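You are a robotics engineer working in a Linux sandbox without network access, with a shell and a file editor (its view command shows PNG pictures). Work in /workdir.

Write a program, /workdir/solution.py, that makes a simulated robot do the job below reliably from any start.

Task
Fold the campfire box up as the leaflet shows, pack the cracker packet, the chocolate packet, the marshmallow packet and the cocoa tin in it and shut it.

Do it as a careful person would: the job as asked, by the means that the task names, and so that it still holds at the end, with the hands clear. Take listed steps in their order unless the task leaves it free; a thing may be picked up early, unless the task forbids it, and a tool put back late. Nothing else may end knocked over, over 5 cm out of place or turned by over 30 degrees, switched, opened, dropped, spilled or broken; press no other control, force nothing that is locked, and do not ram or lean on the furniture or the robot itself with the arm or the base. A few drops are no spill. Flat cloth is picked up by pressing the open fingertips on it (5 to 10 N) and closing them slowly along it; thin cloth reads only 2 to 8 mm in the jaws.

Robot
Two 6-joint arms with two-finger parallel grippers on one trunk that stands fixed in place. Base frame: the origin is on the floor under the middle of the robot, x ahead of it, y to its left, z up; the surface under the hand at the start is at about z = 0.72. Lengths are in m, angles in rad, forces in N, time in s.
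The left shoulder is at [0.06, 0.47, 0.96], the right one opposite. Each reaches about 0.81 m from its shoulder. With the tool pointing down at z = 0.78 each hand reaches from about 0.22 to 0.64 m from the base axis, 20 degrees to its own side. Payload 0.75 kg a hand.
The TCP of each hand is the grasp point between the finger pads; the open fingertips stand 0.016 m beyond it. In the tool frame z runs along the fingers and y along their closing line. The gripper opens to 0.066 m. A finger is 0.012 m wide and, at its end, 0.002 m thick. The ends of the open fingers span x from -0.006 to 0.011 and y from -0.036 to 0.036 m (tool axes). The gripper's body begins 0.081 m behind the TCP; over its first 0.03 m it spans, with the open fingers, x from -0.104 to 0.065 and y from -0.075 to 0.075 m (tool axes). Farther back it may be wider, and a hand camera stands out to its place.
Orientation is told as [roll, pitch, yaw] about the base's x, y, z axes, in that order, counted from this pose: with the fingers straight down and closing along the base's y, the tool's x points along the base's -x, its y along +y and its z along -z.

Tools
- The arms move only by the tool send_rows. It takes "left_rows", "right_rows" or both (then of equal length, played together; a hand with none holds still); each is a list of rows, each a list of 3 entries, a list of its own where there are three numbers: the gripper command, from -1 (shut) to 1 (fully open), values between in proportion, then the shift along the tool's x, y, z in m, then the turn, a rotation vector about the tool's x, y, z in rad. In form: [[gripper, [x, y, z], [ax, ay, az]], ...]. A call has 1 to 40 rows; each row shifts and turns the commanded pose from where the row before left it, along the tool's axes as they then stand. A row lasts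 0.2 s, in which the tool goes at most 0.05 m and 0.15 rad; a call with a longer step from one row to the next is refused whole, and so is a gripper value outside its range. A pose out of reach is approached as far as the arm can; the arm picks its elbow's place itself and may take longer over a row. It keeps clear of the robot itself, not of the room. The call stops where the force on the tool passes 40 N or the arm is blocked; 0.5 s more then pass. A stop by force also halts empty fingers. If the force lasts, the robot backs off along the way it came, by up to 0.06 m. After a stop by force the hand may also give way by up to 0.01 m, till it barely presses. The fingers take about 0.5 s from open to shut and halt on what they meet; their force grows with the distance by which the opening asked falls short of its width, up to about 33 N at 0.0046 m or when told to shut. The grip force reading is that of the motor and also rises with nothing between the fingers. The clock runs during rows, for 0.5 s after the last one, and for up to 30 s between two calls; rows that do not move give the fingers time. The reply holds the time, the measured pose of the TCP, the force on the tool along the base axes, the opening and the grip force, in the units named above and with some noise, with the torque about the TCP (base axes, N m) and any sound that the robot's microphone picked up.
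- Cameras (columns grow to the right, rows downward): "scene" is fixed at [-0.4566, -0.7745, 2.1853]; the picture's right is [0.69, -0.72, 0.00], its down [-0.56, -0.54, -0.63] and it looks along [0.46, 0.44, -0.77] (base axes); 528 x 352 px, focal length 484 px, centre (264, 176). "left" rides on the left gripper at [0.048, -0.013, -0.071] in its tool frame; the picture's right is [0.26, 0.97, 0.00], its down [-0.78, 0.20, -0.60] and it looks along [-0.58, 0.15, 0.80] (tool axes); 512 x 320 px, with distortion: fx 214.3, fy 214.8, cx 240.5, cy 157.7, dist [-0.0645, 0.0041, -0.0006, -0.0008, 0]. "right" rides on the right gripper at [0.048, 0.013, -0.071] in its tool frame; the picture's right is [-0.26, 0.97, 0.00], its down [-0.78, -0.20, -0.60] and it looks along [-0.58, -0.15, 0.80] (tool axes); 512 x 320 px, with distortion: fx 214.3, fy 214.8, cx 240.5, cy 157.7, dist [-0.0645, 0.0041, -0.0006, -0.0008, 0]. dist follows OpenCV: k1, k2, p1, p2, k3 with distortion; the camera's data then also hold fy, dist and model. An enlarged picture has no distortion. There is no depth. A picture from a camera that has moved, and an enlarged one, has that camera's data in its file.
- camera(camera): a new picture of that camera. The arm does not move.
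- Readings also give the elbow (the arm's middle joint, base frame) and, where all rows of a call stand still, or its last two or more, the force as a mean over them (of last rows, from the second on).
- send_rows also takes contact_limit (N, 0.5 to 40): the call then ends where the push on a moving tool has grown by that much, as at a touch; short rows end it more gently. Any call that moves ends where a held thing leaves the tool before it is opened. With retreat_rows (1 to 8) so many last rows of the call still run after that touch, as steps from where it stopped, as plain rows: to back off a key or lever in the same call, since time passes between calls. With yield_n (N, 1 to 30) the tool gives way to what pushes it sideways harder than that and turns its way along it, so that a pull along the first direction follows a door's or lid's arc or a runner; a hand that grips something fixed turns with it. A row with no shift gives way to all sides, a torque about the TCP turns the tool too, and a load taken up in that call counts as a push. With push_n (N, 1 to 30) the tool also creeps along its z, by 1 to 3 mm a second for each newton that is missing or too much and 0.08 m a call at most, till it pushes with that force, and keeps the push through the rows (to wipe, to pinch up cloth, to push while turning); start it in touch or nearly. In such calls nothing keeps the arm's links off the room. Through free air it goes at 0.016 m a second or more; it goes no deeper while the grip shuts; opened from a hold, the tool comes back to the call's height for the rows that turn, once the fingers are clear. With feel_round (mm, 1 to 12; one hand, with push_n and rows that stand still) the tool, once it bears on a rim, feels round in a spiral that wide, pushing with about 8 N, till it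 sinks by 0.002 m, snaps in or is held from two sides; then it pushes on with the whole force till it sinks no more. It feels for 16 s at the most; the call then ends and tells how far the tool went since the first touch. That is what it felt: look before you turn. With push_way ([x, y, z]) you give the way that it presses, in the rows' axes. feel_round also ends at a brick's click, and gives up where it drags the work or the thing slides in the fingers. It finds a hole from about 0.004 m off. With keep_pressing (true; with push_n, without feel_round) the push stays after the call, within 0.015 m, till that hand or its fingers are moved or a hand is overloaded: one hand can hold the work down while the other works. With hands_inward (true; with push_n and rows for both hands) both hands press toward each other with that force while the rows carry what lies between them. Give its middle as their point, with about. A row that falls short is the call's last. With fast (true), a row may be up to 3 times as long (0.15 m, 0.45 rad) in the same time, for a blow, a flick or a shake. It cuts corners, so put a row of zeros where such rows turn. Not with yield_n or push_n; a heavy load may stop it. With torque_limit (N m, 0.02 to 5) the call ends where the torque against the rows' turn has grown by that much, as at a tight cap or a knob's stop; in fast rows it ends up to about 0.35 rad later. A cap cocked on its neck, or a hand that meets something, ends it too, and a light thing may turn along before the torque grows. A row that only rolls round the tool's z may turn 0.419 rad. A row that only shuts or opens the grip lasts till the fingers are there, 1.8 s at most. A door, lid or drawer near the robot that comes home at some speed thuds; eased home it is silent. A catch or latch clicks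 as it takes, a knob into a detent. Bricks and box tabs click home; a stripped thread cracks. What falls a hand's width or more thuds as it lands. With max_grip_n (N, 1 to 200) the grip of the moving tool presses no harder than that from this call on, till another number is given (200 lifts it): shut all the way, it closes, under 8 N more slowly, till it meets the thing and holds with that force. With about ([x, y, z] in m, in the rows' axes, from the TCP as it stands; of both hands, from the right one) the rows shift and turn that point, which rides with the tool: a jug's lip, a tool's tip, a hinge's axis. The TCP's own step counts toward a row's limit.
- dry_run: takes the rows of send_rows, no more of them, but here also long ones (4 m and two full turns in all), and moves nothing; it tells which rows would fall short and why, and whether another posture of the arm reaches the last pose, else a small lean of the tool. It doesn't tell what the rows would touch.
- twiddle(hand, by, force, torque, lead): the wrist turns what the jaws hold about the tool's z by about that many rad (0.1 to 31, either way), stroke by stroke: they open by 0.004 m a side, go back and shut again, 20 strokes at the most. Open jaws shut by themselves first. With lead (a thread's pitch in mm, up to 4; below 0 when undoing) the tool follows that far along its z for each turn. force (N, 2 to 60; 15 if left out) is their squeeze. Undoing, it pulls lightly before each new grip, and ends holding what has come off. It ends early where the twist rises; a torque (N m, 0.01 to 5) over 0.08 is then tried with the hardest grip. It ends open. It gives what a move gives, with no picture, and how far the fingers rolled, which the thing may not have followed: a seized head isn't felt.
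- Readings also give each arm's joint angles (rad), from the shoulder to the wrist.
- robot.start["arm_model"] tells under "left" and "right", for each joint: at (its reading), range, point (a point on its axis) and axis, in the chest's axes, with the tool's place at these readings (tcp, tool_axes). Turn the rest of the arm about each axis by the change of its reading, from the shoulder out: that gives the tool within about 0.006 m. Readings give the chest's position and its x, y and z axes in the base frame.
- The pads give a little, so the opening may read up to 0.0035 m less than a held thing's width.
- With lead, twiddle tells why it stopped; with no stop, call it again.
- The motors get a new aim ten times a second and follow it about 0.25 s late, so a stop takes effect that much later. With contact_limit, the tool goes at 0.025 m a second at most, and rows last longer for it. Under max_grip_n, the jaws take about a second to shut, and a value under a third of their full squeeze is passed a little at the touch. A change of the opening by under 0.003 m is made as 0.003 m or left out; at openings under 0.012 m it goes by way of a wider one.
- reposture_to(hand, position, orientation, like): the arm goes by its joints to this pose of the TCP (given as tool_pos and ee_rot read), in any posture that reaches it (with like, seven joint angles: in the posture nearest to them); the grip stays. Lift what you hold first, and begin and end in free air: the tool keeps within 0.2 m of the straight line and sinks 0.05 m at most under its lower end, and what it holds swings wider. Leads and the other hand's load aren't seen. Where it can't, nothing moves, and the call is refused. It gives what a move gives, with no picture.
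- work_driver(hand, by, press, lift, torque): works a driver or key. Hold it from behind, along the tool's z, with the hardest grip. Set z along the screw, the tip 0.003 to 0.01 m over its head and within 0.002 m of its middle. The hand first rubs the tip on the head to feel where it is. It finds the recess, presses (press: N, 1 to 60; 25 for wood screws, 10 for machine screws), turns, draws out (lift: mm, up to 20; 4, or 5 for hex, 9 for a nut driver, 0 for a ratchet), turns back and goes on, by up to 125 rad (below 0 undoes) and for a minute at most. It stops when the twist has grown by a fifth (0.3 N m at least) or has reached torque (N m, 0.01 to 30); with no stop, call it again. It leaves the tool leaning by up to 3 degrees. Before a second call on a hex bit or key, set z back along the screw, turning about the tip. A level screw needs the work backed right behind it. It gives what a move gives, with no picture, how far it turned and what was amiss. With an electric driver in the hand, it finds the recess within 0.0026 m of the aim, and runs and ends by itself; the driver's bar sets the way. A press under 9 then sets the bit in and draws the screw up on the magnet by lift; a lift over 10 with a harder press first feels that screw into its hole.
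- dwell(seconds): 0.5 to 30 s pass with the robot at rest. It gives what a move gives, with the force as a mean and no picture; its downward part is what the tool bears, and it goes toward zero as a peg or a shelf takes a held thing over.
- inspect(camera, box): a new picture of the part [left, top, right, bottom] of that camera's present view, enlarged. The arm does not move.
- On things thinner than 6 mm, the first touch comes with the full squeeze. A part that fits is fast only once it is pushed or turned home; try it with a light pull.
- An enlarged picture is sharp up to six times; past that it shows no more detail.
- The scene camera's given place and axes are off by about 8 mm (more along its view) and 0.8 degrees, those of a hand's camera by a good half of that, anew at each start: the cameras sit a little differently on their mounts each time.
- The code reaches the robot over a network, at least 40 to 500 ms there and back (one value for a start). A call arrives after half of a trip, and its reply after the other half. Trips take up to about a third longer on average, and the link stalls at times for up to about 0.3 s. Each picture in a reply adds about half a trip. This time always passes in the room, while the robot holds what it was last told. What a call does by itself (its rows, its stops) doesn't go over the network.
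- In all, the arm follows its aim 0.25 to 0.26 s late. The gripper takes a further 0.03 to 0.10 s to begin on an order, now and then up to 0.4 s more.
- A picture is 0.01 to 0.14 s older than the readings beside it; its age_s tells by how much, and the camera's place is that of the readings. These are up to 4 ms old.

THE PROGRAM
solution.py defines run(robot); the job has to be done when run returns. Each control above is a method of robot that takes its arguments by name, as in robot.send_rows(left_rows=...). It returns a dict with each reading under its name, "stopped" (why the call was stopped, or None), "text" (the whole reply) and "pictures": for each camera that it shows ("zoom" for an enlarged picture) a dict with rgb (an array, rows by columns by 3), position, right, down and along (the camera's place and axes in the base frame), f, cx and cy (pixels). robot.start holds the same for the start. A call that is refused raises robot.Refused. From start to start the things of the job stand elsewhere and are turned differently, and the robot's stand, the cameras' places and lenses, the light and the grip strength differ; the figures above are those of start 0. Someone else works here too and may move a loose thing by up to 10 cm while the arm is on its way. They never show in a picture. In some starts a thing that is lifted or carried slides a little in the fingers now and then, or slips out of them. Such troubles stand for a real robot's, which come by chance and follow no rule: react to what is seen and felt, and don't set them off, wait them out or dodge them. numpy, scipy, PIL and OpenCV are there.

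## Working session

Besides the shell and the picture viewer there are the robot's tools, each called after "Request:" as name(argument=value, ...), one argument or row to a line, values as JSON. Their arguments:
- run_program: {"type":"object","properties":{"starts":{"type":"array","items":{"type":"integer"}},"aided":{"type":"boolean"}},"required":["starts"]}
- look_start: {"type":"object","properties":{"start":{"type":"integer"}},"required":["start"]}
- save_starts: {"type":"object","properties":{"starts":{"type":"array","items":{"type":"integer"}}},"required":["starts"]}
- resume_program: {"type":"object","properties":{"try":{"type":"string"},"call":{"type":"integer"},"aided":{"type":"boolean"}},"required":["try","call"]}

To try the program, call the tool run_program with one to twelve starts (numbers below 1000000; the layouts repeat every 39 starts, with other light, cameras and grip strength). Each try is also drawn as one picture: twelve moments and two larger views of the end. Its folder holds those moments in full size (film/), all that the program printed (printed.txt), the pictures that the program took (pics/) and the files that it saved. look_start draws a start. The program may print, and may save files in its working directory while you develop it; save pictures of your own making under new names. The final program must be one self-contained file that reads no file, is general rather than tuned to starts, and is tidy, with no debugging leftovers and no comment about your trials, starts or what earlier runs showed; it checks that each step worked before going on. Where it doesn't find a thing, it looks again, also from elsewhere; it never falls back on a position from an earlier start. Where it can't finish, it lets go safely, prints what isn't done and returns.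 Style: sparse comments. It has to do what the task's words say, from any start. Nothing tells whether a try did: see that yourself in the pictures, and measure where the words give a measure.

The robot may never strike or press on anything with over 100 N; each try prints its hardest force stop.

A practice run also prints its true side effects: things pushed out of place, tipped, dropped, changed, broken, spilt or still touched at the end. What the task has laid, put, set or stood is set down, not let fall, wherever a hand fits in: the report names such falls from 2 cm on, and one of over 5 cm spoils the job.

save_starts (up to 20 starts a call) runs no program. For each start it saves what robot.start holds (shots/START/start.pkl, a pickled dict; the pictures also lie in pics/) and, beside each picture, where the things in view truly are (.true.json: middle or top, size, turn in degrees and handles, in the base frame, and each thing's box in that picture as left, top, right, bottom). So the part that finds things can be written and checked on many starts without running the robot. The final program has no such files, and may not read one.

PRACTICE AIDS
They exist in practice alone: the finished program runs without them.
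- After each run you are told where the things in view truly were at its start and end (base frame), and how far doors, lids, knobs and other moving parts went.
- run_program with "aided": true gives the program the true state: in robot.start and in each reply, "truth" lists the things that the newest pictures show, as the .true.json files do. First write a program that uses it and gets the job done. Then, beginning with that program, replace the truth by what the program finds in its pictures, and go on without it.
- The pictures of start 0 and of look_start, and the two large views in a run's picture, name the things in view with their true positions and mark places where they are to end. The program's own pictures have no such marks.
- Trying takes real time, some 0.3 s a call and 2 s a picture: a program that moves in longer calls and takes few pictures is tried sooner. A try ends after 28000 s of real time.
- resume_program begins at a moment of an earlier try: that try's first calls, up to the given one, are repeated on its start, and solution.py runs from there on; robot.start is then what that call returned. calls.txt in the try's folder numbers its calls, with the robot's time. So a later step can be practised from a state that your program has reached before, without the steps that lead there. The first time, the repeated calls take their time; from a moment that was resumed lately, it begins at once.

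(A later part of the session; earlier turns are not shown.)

```bash
cd /workdir; ls; wc -l src/*; cat src/j_job.py
```

```text
dev
pics
runs
shots
solution.py
src
start0
  113 src/a_geo.py
   92 src/b_shapes.py
  110 src/c_view.py
   93 src/d_fit.py
  168 src/e_world.py
  110 src/f_arm.py
  180 src/g_rig.py
  154 src/h_lever.py
  115 src/i_scout.py
  361 src/j_job.py
  189 src/k_pack.py
  136 src/m_job.py
    8 src/z_run.py
 1829 total
class Folder(Scout):
    def station(self, y):
        return np.array([0.395, y * self.lidward, 0 if self.lidward > 0 else np.pi])

    def stance(self, kind, crease, alongs, poses, arms=None, hindrance=lambda stance: 0):
        options = []
        for arm in arms or self.arms.values():
            for along in alongs:
                for lean in (0, 8, -8, 16, -16, 24, -24, 32, -32):
                    for flip in (1, -1):
                        stance = kind(self, arm, crease, along, lean, flip)
                        wrist = abs(arm.solve(*stance.pose(0, 0, 0, 0)[:2])[5])
                        cost = 0.002 * abs(lean) + 0.004 * wrist + 0.0002 * abs(along - alongs[0]) + 0.02 * (arm not in self.out)
                        options.append((cost, arm, poses(stance), stance))
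        return roomiest(options, hindrance)

    def lever(self, crease):
        width, alongs, top, _ = FOLDS[kind_of(crease)]
        card = self.obstacles(crease, *children(crease))

        def poses(lever):
            lever.plan(width, self.world.angle(crease), top)
            return lever.outline()

        return self.stance(Lever, crease, alongs, poses, None, lambda lever: crowding(lever.outline(), card))

    def fold(self, crease, enough, station):
        width, _, top, torque = FOLDS[kind_of(crease)]
        world, angles, drift, ease = self.world, [self.world.angle(crease)], 0.003, 0
        self.shift(station, 2)
        for squeeze in (14, 17, 15, 12) * 5:
            lever = self.lever(crease)
            arm = lever.arm
            self.alone(arm)
            self.travel(arm, *lever.pose(lever.heel, 30 if max(angles) < 5 else 62, 0, 66)[:3], clear=0.07)
            if not self.sighted(arm, crease, angles, drift):
                continue
            angle = world.angle(crease)
            angles, drift = [angle], 0.004
            if angle > enough:
                return
            if self.shift(station, 2):
                continue
            try:
                lever.plan(width, angle, top, ease)
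                lever.go(lever.pose(lever.heel, 30 if angle < 5 else 55, 0, 66), step=0.02)
                likely, drift = lever.work(torque, squeeze), 0.008
            except Stopped:
                self.withdraw(arm, 66)
                likely, drift, ease = max(angle, 0.6 * (lever.reached - 5)), 0.02, (ease + 2) % 6
            angles = [likely, *np.arange(max(0, angle - 4), likely + 15, 12)]
            world.expect(crease, likely)
            if kind_of(crease) == 'side' and likely > 70:
                for ear in children(crease):
                    world.expect(ear, *((-26, 13) if likely > 85 else (0, 4)))
        raise Failed(f'cannot fold {crease}')

    def shift(self, goal, slack=1):
        """Slides the box to the goal by one of its standing sides; True if it had to."""
        world = self.world
        for attempt in range(7):
            start = world['box']
            way = np.r_[goal[:2] - start[:2], wrap(goal[2] - start[2])]
            if (np.abs(way) < np.multiply((0.008, 0.015, 0.04), 1 + 0.2 * attempt if attempt else slack)).all():
                return attempt > 0
            options, standing = [], [side for side in SIDES if world.angle(side) > 40]
            if not standing and abs(DRAG_X - start[0]) > 0.05:
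                self.drag(np.array([DRAG_X - start[0], 0, 0]))
                continue
            for side in standing:
                for part in (1, 0.6, 0.3):
                    with suppress(Failed):
                        poses = lambda s: pinch(s, 33)[:2] + [carried(pinch(s, 33)[-1], start, way * part * t) for t in (0.5, 1)]
                        card = self.obstacles(side, *children(side))
                        options.append((self.stance(Stance, side, FOLDS['side'][1], poses, None, lambda s: crowding(pinch(s, 33)[1:2], card)), part))
                        break
            if not options:
                return attempt > 0
            s, part = max(options, key=lambda option: option[1] - abs(option[0].lean) / 200)
            self.alone(s.arm)
            self.travel(s.arm, *pinch(s, 33)[0][:3], clear=0.07)
            if not self.sighted(s.arm, drift=0.005):
                continue
            start, way, held = world['box'], way * part + start - world['box'], pinch(s, 33)[-1]
            with suppress(Stopped):
                s.go(*pinch(s, 33), step=0.012, max_grip_n=20)
                s.go(*[carried(raised(held, 0.002), start, way * t) for t in np.linspace(0, 1, 6)], carried(held, start, way), step=0.012)
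            p, R = s.arm.pose()
            world.guess('box', start + np.r_[(p - carried(held, start, way)[0])[:2], 0] + way, 0.003)
            self.unpinch(s, 33)
            self.sighted(s.arm, drift=0.008)
        return True

    def drag(self, way):
        """Slides the flat blank under the fingertips."""
        world = self.world
        arm = self.arms[HANDS[int(world.point(0, 40)[1] < 0)]]
        self.alone(arm)
        self.hold(arm, [(0, 40)], [], way)
        self.lift_off(arm)
        world.guess('box', world['box'] + 0.8 * way, 0.004)
        self.park(arm)
        self.sighted(None, drift=0.012)

    def unpinch(self, s, *how):
        with suppress(Slipped):
            s.go(pinch(s, *how)[-1])
        s.go(*pinch(s, *how)[::-1], step=0.012, max_grip_n=200)

    def attitude(self, arm, paths, hindrance):
        """The best of the paths that paths(R) lists for tool axes R."""
        out, options = unit((paths(DOWN_AXES)[0][0][0] - arm.kin.S) * [1, 1, 0]), []
        for lean, swing in [(0, 0)] + [(lean, swing) for lean in (12, 23, 33, 40) for swing in (0, 35, -35, 70, -70)]:
            for spin in range(-135, 136, 45):
                for k, path in enumerate(paths(tilted(rz(rad(swing)) @ out, lean, rz(rad(spin)) @ -out))):
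                    options.append((0.001 * lean + 0.0001 * abs(spin) + 0.01 * k, arm, path[::max(1, len(path) // 3)], path))
        return roomiest(options, hindrance)

    def hold(self, arm, spots, work, way=FREE):
        """Pins the box to the table with shut fingertips, out of the way of the other hand's poses, and moves it so far."""
        card = self.obstacles()
        (p, R, _), _ = self.attitude(arm, lambda R: [[(self.world.point(*spot, 4) + d, R, -1) for d in (0, way)] for spot in spots],
                                     lambda path: crowding(path, card) + meeting(path[0], work))
        self.travel(arm, p + UP * 0.01, R, -1, 0.085)
        self.go({arm: [(p, R, -1, -UP * 16), (p + way,)]}, 0.005)

    def lift_off(self, arm):
        self.go({arm: [(*arm.pose(), None, FREE), (arm.pose()[0] + UP * 0.02,)]}, 0.01)

    def clamp(self, arm, side, alongs, avoid):
        """Pinches a side upright and presses it on the table."""
        card = self.obstacles(side)
        s = self.stance(Stance, side, alongs, lambda s: pinch(s, 20, 8)[:2] + pinch(s, 20)[-1:], [arm],
                        lambda s: 2 * max(0, 0.09 - clearance(pinch(s, 20)[-1], avoid)) + crowding(pinch(s, 20, 8)[1::4], card))
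        self.travel(arm, *pinch(s, 20, 8)[0][:3], 0.075)
        if self.sighted(arm, side, [self.world.angle(side)], 0.005):
            s.go(*pinch(s, 20, 8), s.pose(0, 20, 0, 0, 0, push=(0, -12)), step=0.01, max_grip_n=200)
            return s

    def tuck(self, ear):
        side, end = ear[1], -1 if ear[0] == 'front ear' else 1
        arm, other = (self.lid_arm, self.front_arm)[::end]
        at = lambda a, z=48: self.world.point(side * (91.5 - 36 * cs(a)[1] + 11 * cs(a)[0]),
                                              end * (83.3 + 36 * cs(a)[0] + 11 * cs(a)[1]), z)
        self.alone(other)
        s = self.clamp(other, ('side', side), [-end * y for y in (55, 40, 25)], np.linspace(at(165), at(165, 220), 8))
        if s is None:
            return
        held, card = (*other.pose(), -1), self.obstacles(ear, ('side', side))
        sweep = [at(a) for a in (*np.linspace(self.world.angle(ear) - 30, 170, 15), 170, 140)] + [at(130, 85)]
        path = self.attitude(arm, lambda R: [[(p + 0.016 * R[:, 2], R, -1) for p in sweep]],
                             lambda path: meeting(held, path[7::3]) + crowding(path[::3], card))
        self.travel(arm, *path[0], 0.075)
        self.go({arm: path[1:-2]}, 0.008)
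        self.go({arm: path[-2:]}, 0.01)
        self.world.expect(ear, 90, 8)
        self.park(arm)
        self.unpinch(s, 20, 8)

    def roll_in(self):
        """The toe lifts the front; then the heel rolls the inner wall over the ears while the toe backs the front wall."""
        world, arm = self.world, self.front_arm
        flat, curled = world.angle('front') < 25, world.angle('top') + world.angle('inner') > 50
        if flat:
            self.fold('top', 7, self.station(-0.01))

        def lift(s):
            spots = [(u, 3.5) for u in (118, 106, 97)] + [profile((84, a)) for a in (9, 20, 34, 48, 62, 76, 88)]
            return [s.pose(u, z, -44, 66, 1) for u, z in (spots if flat else [(75, 25)] + [profile((38, a)) for a in (40, 60, 75, 84)])]

        def roll(s):
            """Of two creases in a row the softer takes all the fold, unless the push is close to the first."""
            path = [s.pose(*profile((78, a)), -43, 20) for a in (32, 48, 62, 76)]
            for top, inner, tilt, r, toe in ((0, 0, -40, 19, 18), (18, 6, -35, 15, 18), (40, 8, -30, 13, 18), (58, 9, -25, 12, 18),
                                             (72, 10, -20, 12, 16), (80, 12, -15, 14, 14), (80, 22, -12, 24, 11), (82, 28, -8, 30, 7),
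                                             (84, 36, -5, 30, 3)):
                u, z = profile((49.9, 91), (6.8, top), (r, inner))
                push = np.multiply(cs(181 + top + inner), 7 * (r < 18))
                path.append(s.pose(u, z, tilt, max(20, (toe - u) / cs(tilt)[0]), push=push))
            return path

        low = lambda s: [s.pose(3, z, 0, 37, 1) for z in (75, 50, 13)]
        s = self.stance(Stance, 'front', [0], lambda s: (lift(s) + roll(s))[::3] + low(s), [arm])
        self.park(arm)
        self.hold(self.lid_arm, [(0, 30), (0, 45)], roll(s)[6::2] + lift(s)[-1:] + low(s))
        standing = world.angle('front') > 80
        self.travel(arm, *(low if standing else lift)(s)[0][:3], 0.06)
        self.confirm(arm)
        self.trace({arm: [s.pose(9, z, 0, 43, 1) for z in (60, 45)] if standing else lift(s)}, max_grip_n=200)
        if not curled:
            s.go(*[s.pose(*profile((84, a)), -44, 66, 1) for a in (70, 50, 35)], s.pose(150, 60, -44, 66, 1),
                 s.pose(110, 50, -43, 26), step=0.015)
        if not standing:
            self.trace({arm: roll(s)[10 * curled:]})
        self.seat_tabs(s)
        self.lift_off(self.lid_arm)
        self.park(self.lid_arm)

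    def seat_tabs(self, s):
        """Pinches the double wall shut, lifting the tabs if they drag on the base, and draws them down into their slots."""
        arm, lag, steps = s.arm, 0, [(31, 32), (25, 28), (19, 24), (14, 24), (13, 0)]

        def draw(pull):
            u, z, _ = s.finger(1)
            with suppress(Slipped):
                s.go(s.pose(u, z + np.sign(pull + 1), 0, arm.opening, 1, 0, (0, pull)))

        for left in (2, 1, 0):
            for z, opening in steps:
                with suppress(Slipped):
                    s.go(s.pose(3, z - lag, 0, arm.opening, 1, 33 * (arm.grip + 1)))
                lag = np.clip(lag + 0.7 * (s.finger(1)[1] - z), 0, 12)
                with suppress(Slipped):
                    self.grip(arm, opening)
            for pull in (0, 4, 8, 12):
                if arm.opening > 10.5:
                    draw(pull)
                    with suppress(Slipped):
                        self.grip(arm, 0)
            if arm.opening <= 10.5 or not left:
                break
            draw(0)
            with suppress(Slipped):
                self.grip(arm, 26)
            lag, steps = 0, steps[-3:]
        for pull in (0, -6, -12, -18, -22, 0):
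            draw(pull)
        u, z, _ = s.finger(0)
        s.go(s.pose(u, z + 3, 0, 34, 0), s.pose(u, 85, 0, 34, 0))

    def latch(self):
        """Presses the front wall's top down, so that its tabs click into the slots."""
        world, arm = self.world, self.front_arm
        top = lambda z: world.point(0, -81.5, z)
        R = self.attitude(arm, lambda R: [[(top(70), R, -1)]],
                          lambda path: abs(path[0][1][:, 0] @ world.way(1, 0)) + path[0][1][2, 2] + 1)[0][1]
        self.travel(arm, top(68), R, -1, 0.07)
        self.confirm(arm)
        self.trace({arm: [(top(z), R, -1) for z in (64, 60)]})
        for press in (0, 8, 16, 23):
            self.go({arm: [(top(54), R, -1, -UP * press)]}, 0.005)
        self.lift_off(arm)

    def steady(self, avoid):
        """Bears on the front wall's top from outside, clear of the lid's swing."""
        pose = lambda s, z, push=(0, 0): s.pose(-3.5, z, -38, 0, 0, push=push)
        s = self.stance(Stance, 'front', [0, 25, -25], lambda s: [pose(s, 70), pose(s, 52)], [self.front_arm],
                        lambda s: crowding([pose(s, 52)], avoid))
        self.travel(s.arm, *pose(s, 68)[:3], 0.075)
        self.confirm(s.arm)
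        self.trace({s.arm: [pose(s, 63), pose(s, 58)]})
        s.go(pose(s, 52), pose(s, 52, (-2, -12)))
        return s

    def raise_lid(self):
        """Lifts the lid by its flap, so that the back wall takes a set and stays off the table."""
        flap = self.world.angle('flap')

        def grasp(s, back, r, opening):
            return s.pose(*profile((212.9, back), (r, flap), proud=0), min(back + flap - 90, 21), opening, 0)

        poses = lambda s: [grasp(s, 0, 62, 34), grasp(s, 0, 27, 34), grasp(s, 25, 27, 0), grasp(s, 72, 27, 0)]
        s = self.stance(Stance, 'back', [0, 30, -30], poses, [self.lid_arm])
        self.travel(s.arm, *poses(s)[0][:3], 0.06)
        self.confirm(s.arm)
        s.go(*poses(s)[:2], step=0.01)
        self.grip(s.arm, 0, 12)
        with suppress(Slipped):
            s.go(*[grasp(s, back, 27, 0) for back in (10, 20, 30, 40, 50, 61, 72, 60, 48, 38)], step=0.015)
        s.go(grasp(s, 33, 30, 50), grasp(s, 33, 70, 50), step=0.015, max_grip_n=200)

    def lay_lid(self, holder):
        """The shut tips stand the back wall up; then the toe stays behind it while the heel lays the lid over."""

        def sweep(s):
            path = [s.pose(*(profile((213, back), proud=0) - np.multiply(cs(69), 35)).clip(10), -44, 0) for back in (8, 16, 25, 35, 45, 57, 69)]
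            path += [s.pose(u, z, -50, opening) for u, z, opening in ((48, 150, 35), (38, 120, 66), (31, 95, 66), (58, 55, 0), (58, 18, 0))]
            path += [s.pose(*profile((45, back)), -50, 0, push=np.multiply(cs(back + 90), 3)) for back in (20, 34, 48, 62, 76, 88)]
            path += [s.pose(4, 49, -44, opening, 1, push=(-3, 0)) for opening in (0, 22, 44, 66)]
            return path + [s.pose(*profile((50, 90.5), (43 / cs(lid)[1], lid)), -44, 66) for lid in (50, 56, 60)]

        s = self.stance(Stance, 'back', [0], lambda s: sweep(s)[::2] + [s.pose(-45, 62, -44, 66)], [self.lid_arm])
        self.travel(s.arm, *s.pose(265, 40, -44, 0)[:3], 0.19)
        self.trace({s.arm: sweep(s)})
        self.trace({holder.arm: [holder.pose(u, z, -38, 0, 0) for u, z in ((-3.5, 54), (-3.5, 59), (4, 63), (30, 70))]})
        holder.go(holder.pose(70, 85, -38, 40, 0), step=0.015)
        self.trace({s.arm: [s.pose(-45, z, -44, 66) for z in (75, 73, 73)]})
        return s

    def tuck_flap(self, s):
        """One fingertip bends the flap in and draws it down behind the front wall, while the other hand backs the box."""
        world, arm = self.world, self.front_arm
        heel = lambda lid, push=0: s.pose(-45.5, 53 + 45.5 * np.tan(rad(90 - lid)), -44, 66, push=(-push, 0))

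        def tip(t, lid, flap, push=0, off=0):
            return t.pose(*profile((50, 90), (162.9, lid), (28, flap), proud=2.5 + off), 25, 0, 0,
                          push=np.multiply(cs(180 + lid + flap), push))

        for crease, angle in (('back', 89), ('lid', 66)):
            world.expect(crease, angle, 3)
        world.choose(self.look(arm), 'box', [lambda: world.blur('box', [0.005, 0.005, 0.02])], 0.6)
        self.trace({s.arm: [heel(66)] * 2})
        rest = world.angle('flap')
        t = self.stance(Stance, 'back', [0, 20, -20], lambda t: [tip(t, 66, rest, 0, 25), tip(t, 80, 98), tip(t, 75, 0)], [arm])
        t.go(t.pose(-245, 135, 25, 0, 0), tip(t, 66, rest, 0, 22), step=0.02)
        steps = [(66 + 3.5 * f, rest + (106 - rest) * f, 4.5 * f) for f in (0, 0.3, 0.6, 0.85, 1, 1)]
        steps += [(lid, 177 - lid, 4.5) for lid in (72, 75, 77.5, 80)] + [(80, 97, 0)]
        self.trace({arm: [tip(t, *step) for step in steps], s.arm: [heel(lid - 1, push) for lid, _, push in steps]})
        t.go(tip(t, 79, 97, 0, 12), t.pose(-178, 105, 25, 0, 0), t.pose(-148, 100, 25, 0, 0), step=0.012)
        self.trace({arm: [t.pose(-148, z, 25, 0, 0) for z in (75, 61, 56, 54.5)]})
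        self.withdraw(s.arm, 0, 0.04)
        self.take(self.robot.dwell(seconds=10))
        self.lift_off(arm)


def pinch(s, z, out=14):
    """Poses that come down astride a standing wall, even one that leans out, and shut on it upright."""
    return [s.pose(out * t, height, 0, (30 + 2 * out) * t, 0) for t, height in ((1, 75), (1, z), (0.7, z), (0.4, z), (0.1, z), (0, z))]


def raised(pose, by):
    return (pose[0] + UP * by, *pose[1:])


def profile(*legs, proud=1.5):
    """Where a run of (length, fold) panels ends on the card's outer face, as u and z from its first crease."""
    end, angle = np.array([0, 1.5]), 0
    for length, fold in legs:
        angle += fold
        end = end + np.multiply(cs(angle), length)
    return end + np.multiply(cs(angle - 90), proud)


def crowding(poses, points):
    least = min(clearance(pose, points) for pose in poses)
    return 30 * max(0, 0.009 - least) + (least < 0.001)


def meeting(pose, others):
    least = min((gap(pose, other) for other in others), default=1)
    return 5 * max(0, 0.03 - least) + 60 * max(0, 0.008 - least)


def carried(pose, place, way):
    """The pose, moved along with a thing at this place that goes this way (x, y, yaw)."""
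    centre, turn = np.r_[place[:2], 0], rz(way[2])
    return (centre + turn @ (pose[0] - centre) + np.r_[way[:2], 0], turn @ pose[1], *pose[2:])


def kind_of(crease):
    return crease[0] if isinstance(crease, tuple) else crease


def children(crease):
    return [name for name, panel in PANELS.items() if panel[1] == crease]


DRAG_X = 0.405
SIDES = ('side', -1), ('side', 1)
FOLDS = {'top': (54.4, (0,), 26, 0), 'side': (50.2, (0, 30, -30, 55, -55), 139, 0.47),
         'wing': (42, (235, 260, 210), 150, 0), 'flap': (42, (0, 30, -30), 108, 0)}
```

```bash
cd /workdir; cat src/m_job.py src/h_lever.py src/z_run.py
```

```text
class Job(Packer):
    def make_room(self):
        world = self.world
        start, sides, middle = world['box'], self.station(-0.115), self.station(-0.01)
        start[2] = sides[2] + wrap(start[2] - sides[2])
        blank = lambda places: cKDTree(np.vstack([edge_points(pose_panels(place, ()))[::3, :2] for place in places]))
        keep_off = [(blank([*np.linspace(start, sides, 12), (DRAG_X, *start[1:])]), 0.02),
                    (blank(np.linspace(sides, middle, 6)), 0.05)]
        for _ in range(3):
            for name in ITEMS:
                self.clear_away(name, keep_off)

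    def raise_sides(self):
        sides, station = sorted(SIDES, key=lambda side: self.world.way(side[1], 0)[0]), self.station(-0.115)

        def awkwardness(side):
            try:
                return abs(self.lever(side).lean) + 10 * sides.index(side)
            except Failed:
                return np.inf

        self.shift(station, 2)
        self.fold(min(sides, key=awkwardness), 50, station)
        for side in sides:
            self.fold(side, 83, station)

    def tuck_ears(self):
        for end, kind in ((-1, 'front ear'), (1, 'back ear')):
            ears = [(kind, -1), (kind, 1)]
            for _ in range(4):
                for ear in ears:
                    if self.world.angle(ear) < 45:
                        self.shift(self.station(-0.01), 2)
                        self.tuck(ear)
                view = self.overlook(end)
                self.world.follow(view, 0.003, least=0.7)
                for ear in ears:
                    if not self.vacant(view, ear, **{kind: -4}):
                        self.world.expect(ear, 0, 15)
                if all(self.world.angle(ear) > 45 for ear in ears):
                    break
            else:
                raise Failed(f'a {kind} stands out')

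    def lock_front(self):
        world, creases = self.world, ('front', 'top', 'inner')
        for _ in range(4):
            self.shift(self.station(-0.01), 2)
            try:
                self.roll_in()
            except Stopped:
                self.let_go()
            view = self.overlook(-1)
            world.suppose(creases, (90, 82, 98), 2)
            if self.vacant(view, 'front', front=50):
                self.latch()
                if self.clicks:
                    return world.suppose(creases, (90, 90, 89), 0)
                view = self.overlook(-1)
            if not self.vacant(view, 'front', front=50):
                self.clicks = 0
                if not world.follow(view, 0.005, creases, [(3, 5, 8), (37, 3, 11), (52, 25, 25), (52, 50, 35), (52, 35, 60)], 7):
                    world.suppose(creases, (52, 40, 50), 12)
        raise Failed('the tabs do not click home')

    def crease_lid(self):
        self.fold('flap', 48, self.station(-0.01))
        for side in (-1, 1):
            self.fold(('wing', side), 88, self.station(-0.01))

    def fill(self):
        world, station = self.world, self.station(-0.01)
        self.shift(station)
        for name in SLOTS:
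            self.pack(name, station)
        self.park_all()
        view = self.overview(world.point(0, 75), 0.3)
        if world.follow(view, 0.003):
            self.take_stock(view)
        if not all(self.packed(name, 2) for name in SLOTS):
            raise Failed('the things do not lie clear of the lid')

    def is_shut(self):
        world, flap = self.world, min(self.world.angle('flap'), 60)
        self.park_all()
        view = self.overview(world.point(0, 60), 0.3)
        states = [(89, 92, 87)] + [(*state, flap) for state in ((0, 0), (14, 0), (35, 8), (52, 25), (52, 42), (72, 52), (85, 70))]
        if not any(world.follow(view, drift, ('back', 'lid', 'flap'), states, 6, 0.88) for drift in (0.004, 0.025)):
            raise Failed('cannot make out the lid')
        return world.angle('back') + world.angle('lid') > 174

    def shut(self):
        world = self.world
        if self.is_shut():
            return
        if world.angle('back') < 20:
            self.shift(self.station(-0.01), 2)
            self.park_all()
        others = [name for name in PANELS if name not in ('lid', 'flap')]
        holder = self.steady(np.vstack([self.obstacles(*others, back=90, lid=angle) for angle in range(30, 66, 5)]))
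        if world.angle('back') < 8:
            self.raise_lid()
        self.tuck_flap(self.lay_lid(holder))
        if not self.is_shut():
            raise Failed('the lid does not stay shut')

    def let_go(self):
        """Takes both hands off the work."""
        for arm in list(self.out):
            with suppress(Failed):
                self.grip(arm, arm.opening + 10)
            with suppress(Failed):
                self.withdraw(arm)
        for arm in list(self.out) * 2:
            with suppress(Failed):
                if arm in self.out:
                    self.park(arm)

    def attempt(self, step):
        """Tries a step up to four times; gives what went wrong the last time, if anything."""
        for _ in range(4):
            try:
                return step(self)
            except Exception as error:
                trouble = error
                if not isinstance(error, Failed): import traceback; print(traceback.format_exc())  # dev
                print('NOTE trouble', step.__name__, repr(error))  # dev
            self.let_go()
            with suppress(Failed):
                self.sighted(None, drift=0.008)
        return trouble


STEPS = {'finding the things': Job.survey, 'making room': Job.make_room, 'raising the sides': Job.raise_sides,
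         'turning the ears in': Job.tuck_ears, 'locking the front wall': Job.lock_front,
         'creasing the wings and the flap': Job.crease_lid, 'packing': Job.fill, 'shutting the lid': Job.shut}
def tilted(toward, degrees, x):
    """Tool axes with the fingers pointing down and by so much toward a level direction."""
    c, s = cs(degrees)
    return frame(toward * s - UP * c, x)


def roomiest(options, hindrance=lambda choice: 0, worst=np.inf):
    """Of (cost, arm, poses, choice) options, the choice that leaves its arm room at the least cost and hindrance."""
    best = -worst, None
    for cost, arm, poses, choice in sorted(options, key=lambda option: option[0]):
        if 0.12 - cost <= best[0]:
            break
        room = min(arm.room(poses), 0.12)
        if room > 0 and room - cost > best[0]:
            best = max(best, (room - cost - hindrance(choice), choice), key=lambda m: m[0])
    if best[1] is None:
        raise Failed('no pose within reach')
    return best[1]


class Stance:
    """A hand's poses in a plane across a crease: u (mm) toward the flat panel's free edge, z up from the table.

    The heel is the finger on the crease's inner side, the toe the outer one; roll (degrees) lifts the toe."""

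    def __init__(self, rig, arm, crease, along, lean, flip):
        self.rig, self.arm, self.lean, self.flip = rig, arm, lean, flip
        _, _, at, self.way = PANELS[crease]
        self.at = at * [1000, 1000, 0] + np.abs(self.way[[1, 0, 2]]) * along
        self.load = 0

    def frame(self):
        out = self.rig.world.way(*self.way)
        return self.rig.world.point(*self.at), out, np.cross(out, UP)

    def pose(self, u, z, roll, opening, finger=-1, grip=None, push=(0, 0)):
        origin, out, axis = self.frame()
        turn = rv(axis * rad(roll))
        z += 1 + 5 * abs(cs(self.lean)[1]) * cs(roll)[0]
        tip = origin + (out * u + UP * z - finger * turn @ out * opening / 2) / 1000
        return (tip, turn @ tilted(axis, self.lean, axis * self.flip), jaws(opening if grip is None else grip),
                out * push[0] + UP * (push[1] - self.load))

    def finger(self, which=-1):
        """Where the heel (-1) or the toe (1) is now, as u, z and roll."""
        origin, out, _ = self.frame()
        p, R = self.arm.pose()
        across = R[:, 1] * np.sign(R[:, 1] @ out)
        tip = (p - origin) * 1000 + which * across * self.arm.opening / 2
        roll = np.degrees(np.arctan2(across[2], across @ out))
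        return tip @ out, tip[2] - 1 - 5 * abs(R[2, 0]), roll

    def go(self, *points, press=None, step=0.006, **options):
        self.rig.go({self.arm: points}, step, 0.06, **options)
        if press:
            self.load = float(np.clip(self.load + 0.4 * (press - self.arm.force[2]), 0.6 * press, 1.35 * press))


class Lever(Stance):
    """Folds a panel with one hand: the heel pins the parent panel while the toe takes the free edge up and over."""

    def plan(self, width, rest, top, ease=0):
        self.width, self.rest, self.top, self.reached = width, rest, top, 0
        self.heel = max(width * cs(rest)[0] + 1.5 * cs(rest)[1] - 62.5, -width - 4)
        self.press = 23 - ease if rest < 5 else 21 - ease / 2 if rest > 60 else 18
        self.most = min(top, 34) if rest < 5 else min(top, 38, np.degrees(np.arcsin(min(1, 0.64 * width / -self.heel))))

    def outline(self):
        return [self.pose(self.heel, z, roll, opening) for z, roll, opening in
                ((55, 0, 66), (3, -3, 66), (3, self.most / 2, 58), (3, self.most, 20), (3, self.most, 66))]

    def seat(self):
        """On a flat panel the toe lands on the table first, and the hand rolls till the heel takes the load over."""
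        flat = self.rest < 5
        self.roll = -3.8 if flat else 0
        self.go(self.pose(self.heel, 9, self.roll, 66))
        self.aim = 2 * self.heel - self.finger()[0]
        self.go(self.pose(self.aim, 3, self.roll, 66))
        self.load = self.press - 7 * flat
        for _ in range(7):
            self.go(self.pose(self.aim, 3, self.roll, 66), press=self.press)
            twist = (self.arm.torque - np.cross(TIP * self.arm.pose()[1][:, 2], self.arm.force)) @ self.frame()[2]
            if flat and twist > -0.1:
                self.roll += 0.7
            elif abs(self.arm.force[2] - self.press) < 5:
                break

    def move(self, roll, opening, inward=0):
        before, was = self.roll, self.arm.opening
        self.roll = roll
        self.go(*[self.pose(self.aim, 3, before + (roll - before) * t, was + (opening - was) * t, grip=33 * (self.arm.grip + 1),
                            push=(-inward, 0)) for t in (0.5, 1)], press=self.press)

    def prise(self, squeeze):
        """The edge sticks on the toe's pad and is carried up by the roll, till it is steep enough to slide."""
        flat = self.rest < 5
        for _ in range(4):
            opening = self.arm.opening
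            self.move(self.roll, opening - 4 * (self.arm.squeeze < 6))
            self.rig.grip(self.arm, opening - 7.5, squeeze)
            if self.arm.opening > opening - 4.5 and self.arm.squeeze > squeeze - 2:
                break
        for roll in np.unique(np.minimum((10, 19, 27, 38), self.most)):
            opening = self.arm.opening
            self.move(roll, opening - 1, 5 * flat)
            slant = np.degrees(np.arcsin(cs(self.rest)[1] - self.heel * cs(roll)[1] / self.width))
            self.reached = roll + slant
            if slant > 33:
                return True
            self.rig.grip(self.arm, max(12, self.arm.opening - 7), squeeze if roll < 19 else min(squeeze, 11))
            if flat and self.arm.opening < opening - 7.5:
                break

    def push(self):
        """The edge slides along the pad, and the closing toe lays the panel over."""
        start = max(self.rest, self.reached)
        for angle in np.linspace(start, self.top, max(0, int((self.top - start) / 11 + 2)))[1:]:
            h, roll = -self.finger()[0], np.clip(angle - 58, min(self.roll, 20), self.most)
            c, s = cs(angle - roll)
            edge, tip = self.width * c + 1.5 * s + h * cs(roll)[0], (h * cs(angle)[1] + 1.5 * cs(angle)[0] + 1.5) / s
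            opening = np.clip(edge if c > 0.05 else min(edge, tip), max(12, self.arm.opening - 11), 66)
            self.move(roll, opening)
            self.rig.grip(self.arm, opening, 14)
            self.reached = angle
            if opening < 12.5 or self.arm.opening > opening + 1 and angle > 120:
                break

    def flatten(self, torque):
        """The toe alone bears down on the panel."""
        for self.roll in (30, 22, 16, 14):
            u, z, _ = self.finger(1)
            self.go(self.pose(u - 2, z - 3, self.roll, self.arm.opening, 1, 33 * (self.arm.grip + 1), (-2, 0)),
                    press=np.clip(1000 * torque / -u, 19, 25))

    def work(self, torque, squeeze):
        """Card springs back, so the panel is laid far over and held till its crease takes a set; gives the likely rest."""
        self.seat()
        if self.rest >= 33 or self.prise(squeeze if self.rest < 5 else 9):
            self.push()
            if self.finger(1)[0] < -0.3 * self.width:
                if torque:
                    self.flatten(torque)
                self.rig.take(self.rig.robot.dwell(seconds=20))
                self.reached = 163
        self.let_go()
        return max(self.rest, 0.6 * (self.reached - 12))

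    def let_go(self):
        """A tip that is lifted at a slant can take the card with it, so the hand rolls back first."""
        heel, opening, self.load = self.finger()[0], self.arm.opening, 9
        self.go(*[self.pose(heel, 3, self.roll, d) for d in np.linspace(opening, 66, int((66 - opening) / 5) + 2)],
                *[self.pose(heel, 3, roll, 66) for roll in np.linspace(self.roll, min(self.roll, 14), 4)[1:]], step=0.01)
        heel, self.load, self.roll = self.finger()[0], 0, min(self.roll, 14)
        self.go(self.pose(heel, 3, self.roll, 66), self.pose(heel + 4, 25, self.roll, 66), step=0.01)
def run(robot):
    job = Job(robot)
    for done, step in enumerate(STEPS.values()):
        trouble = job.attempt(step)
        if trouble:
            print(f'Stopped: {trouble}. Not done: {", ".join(list(STEPS)[done:])}.')
            return
    print('The box is folded, packed and shut.')
```

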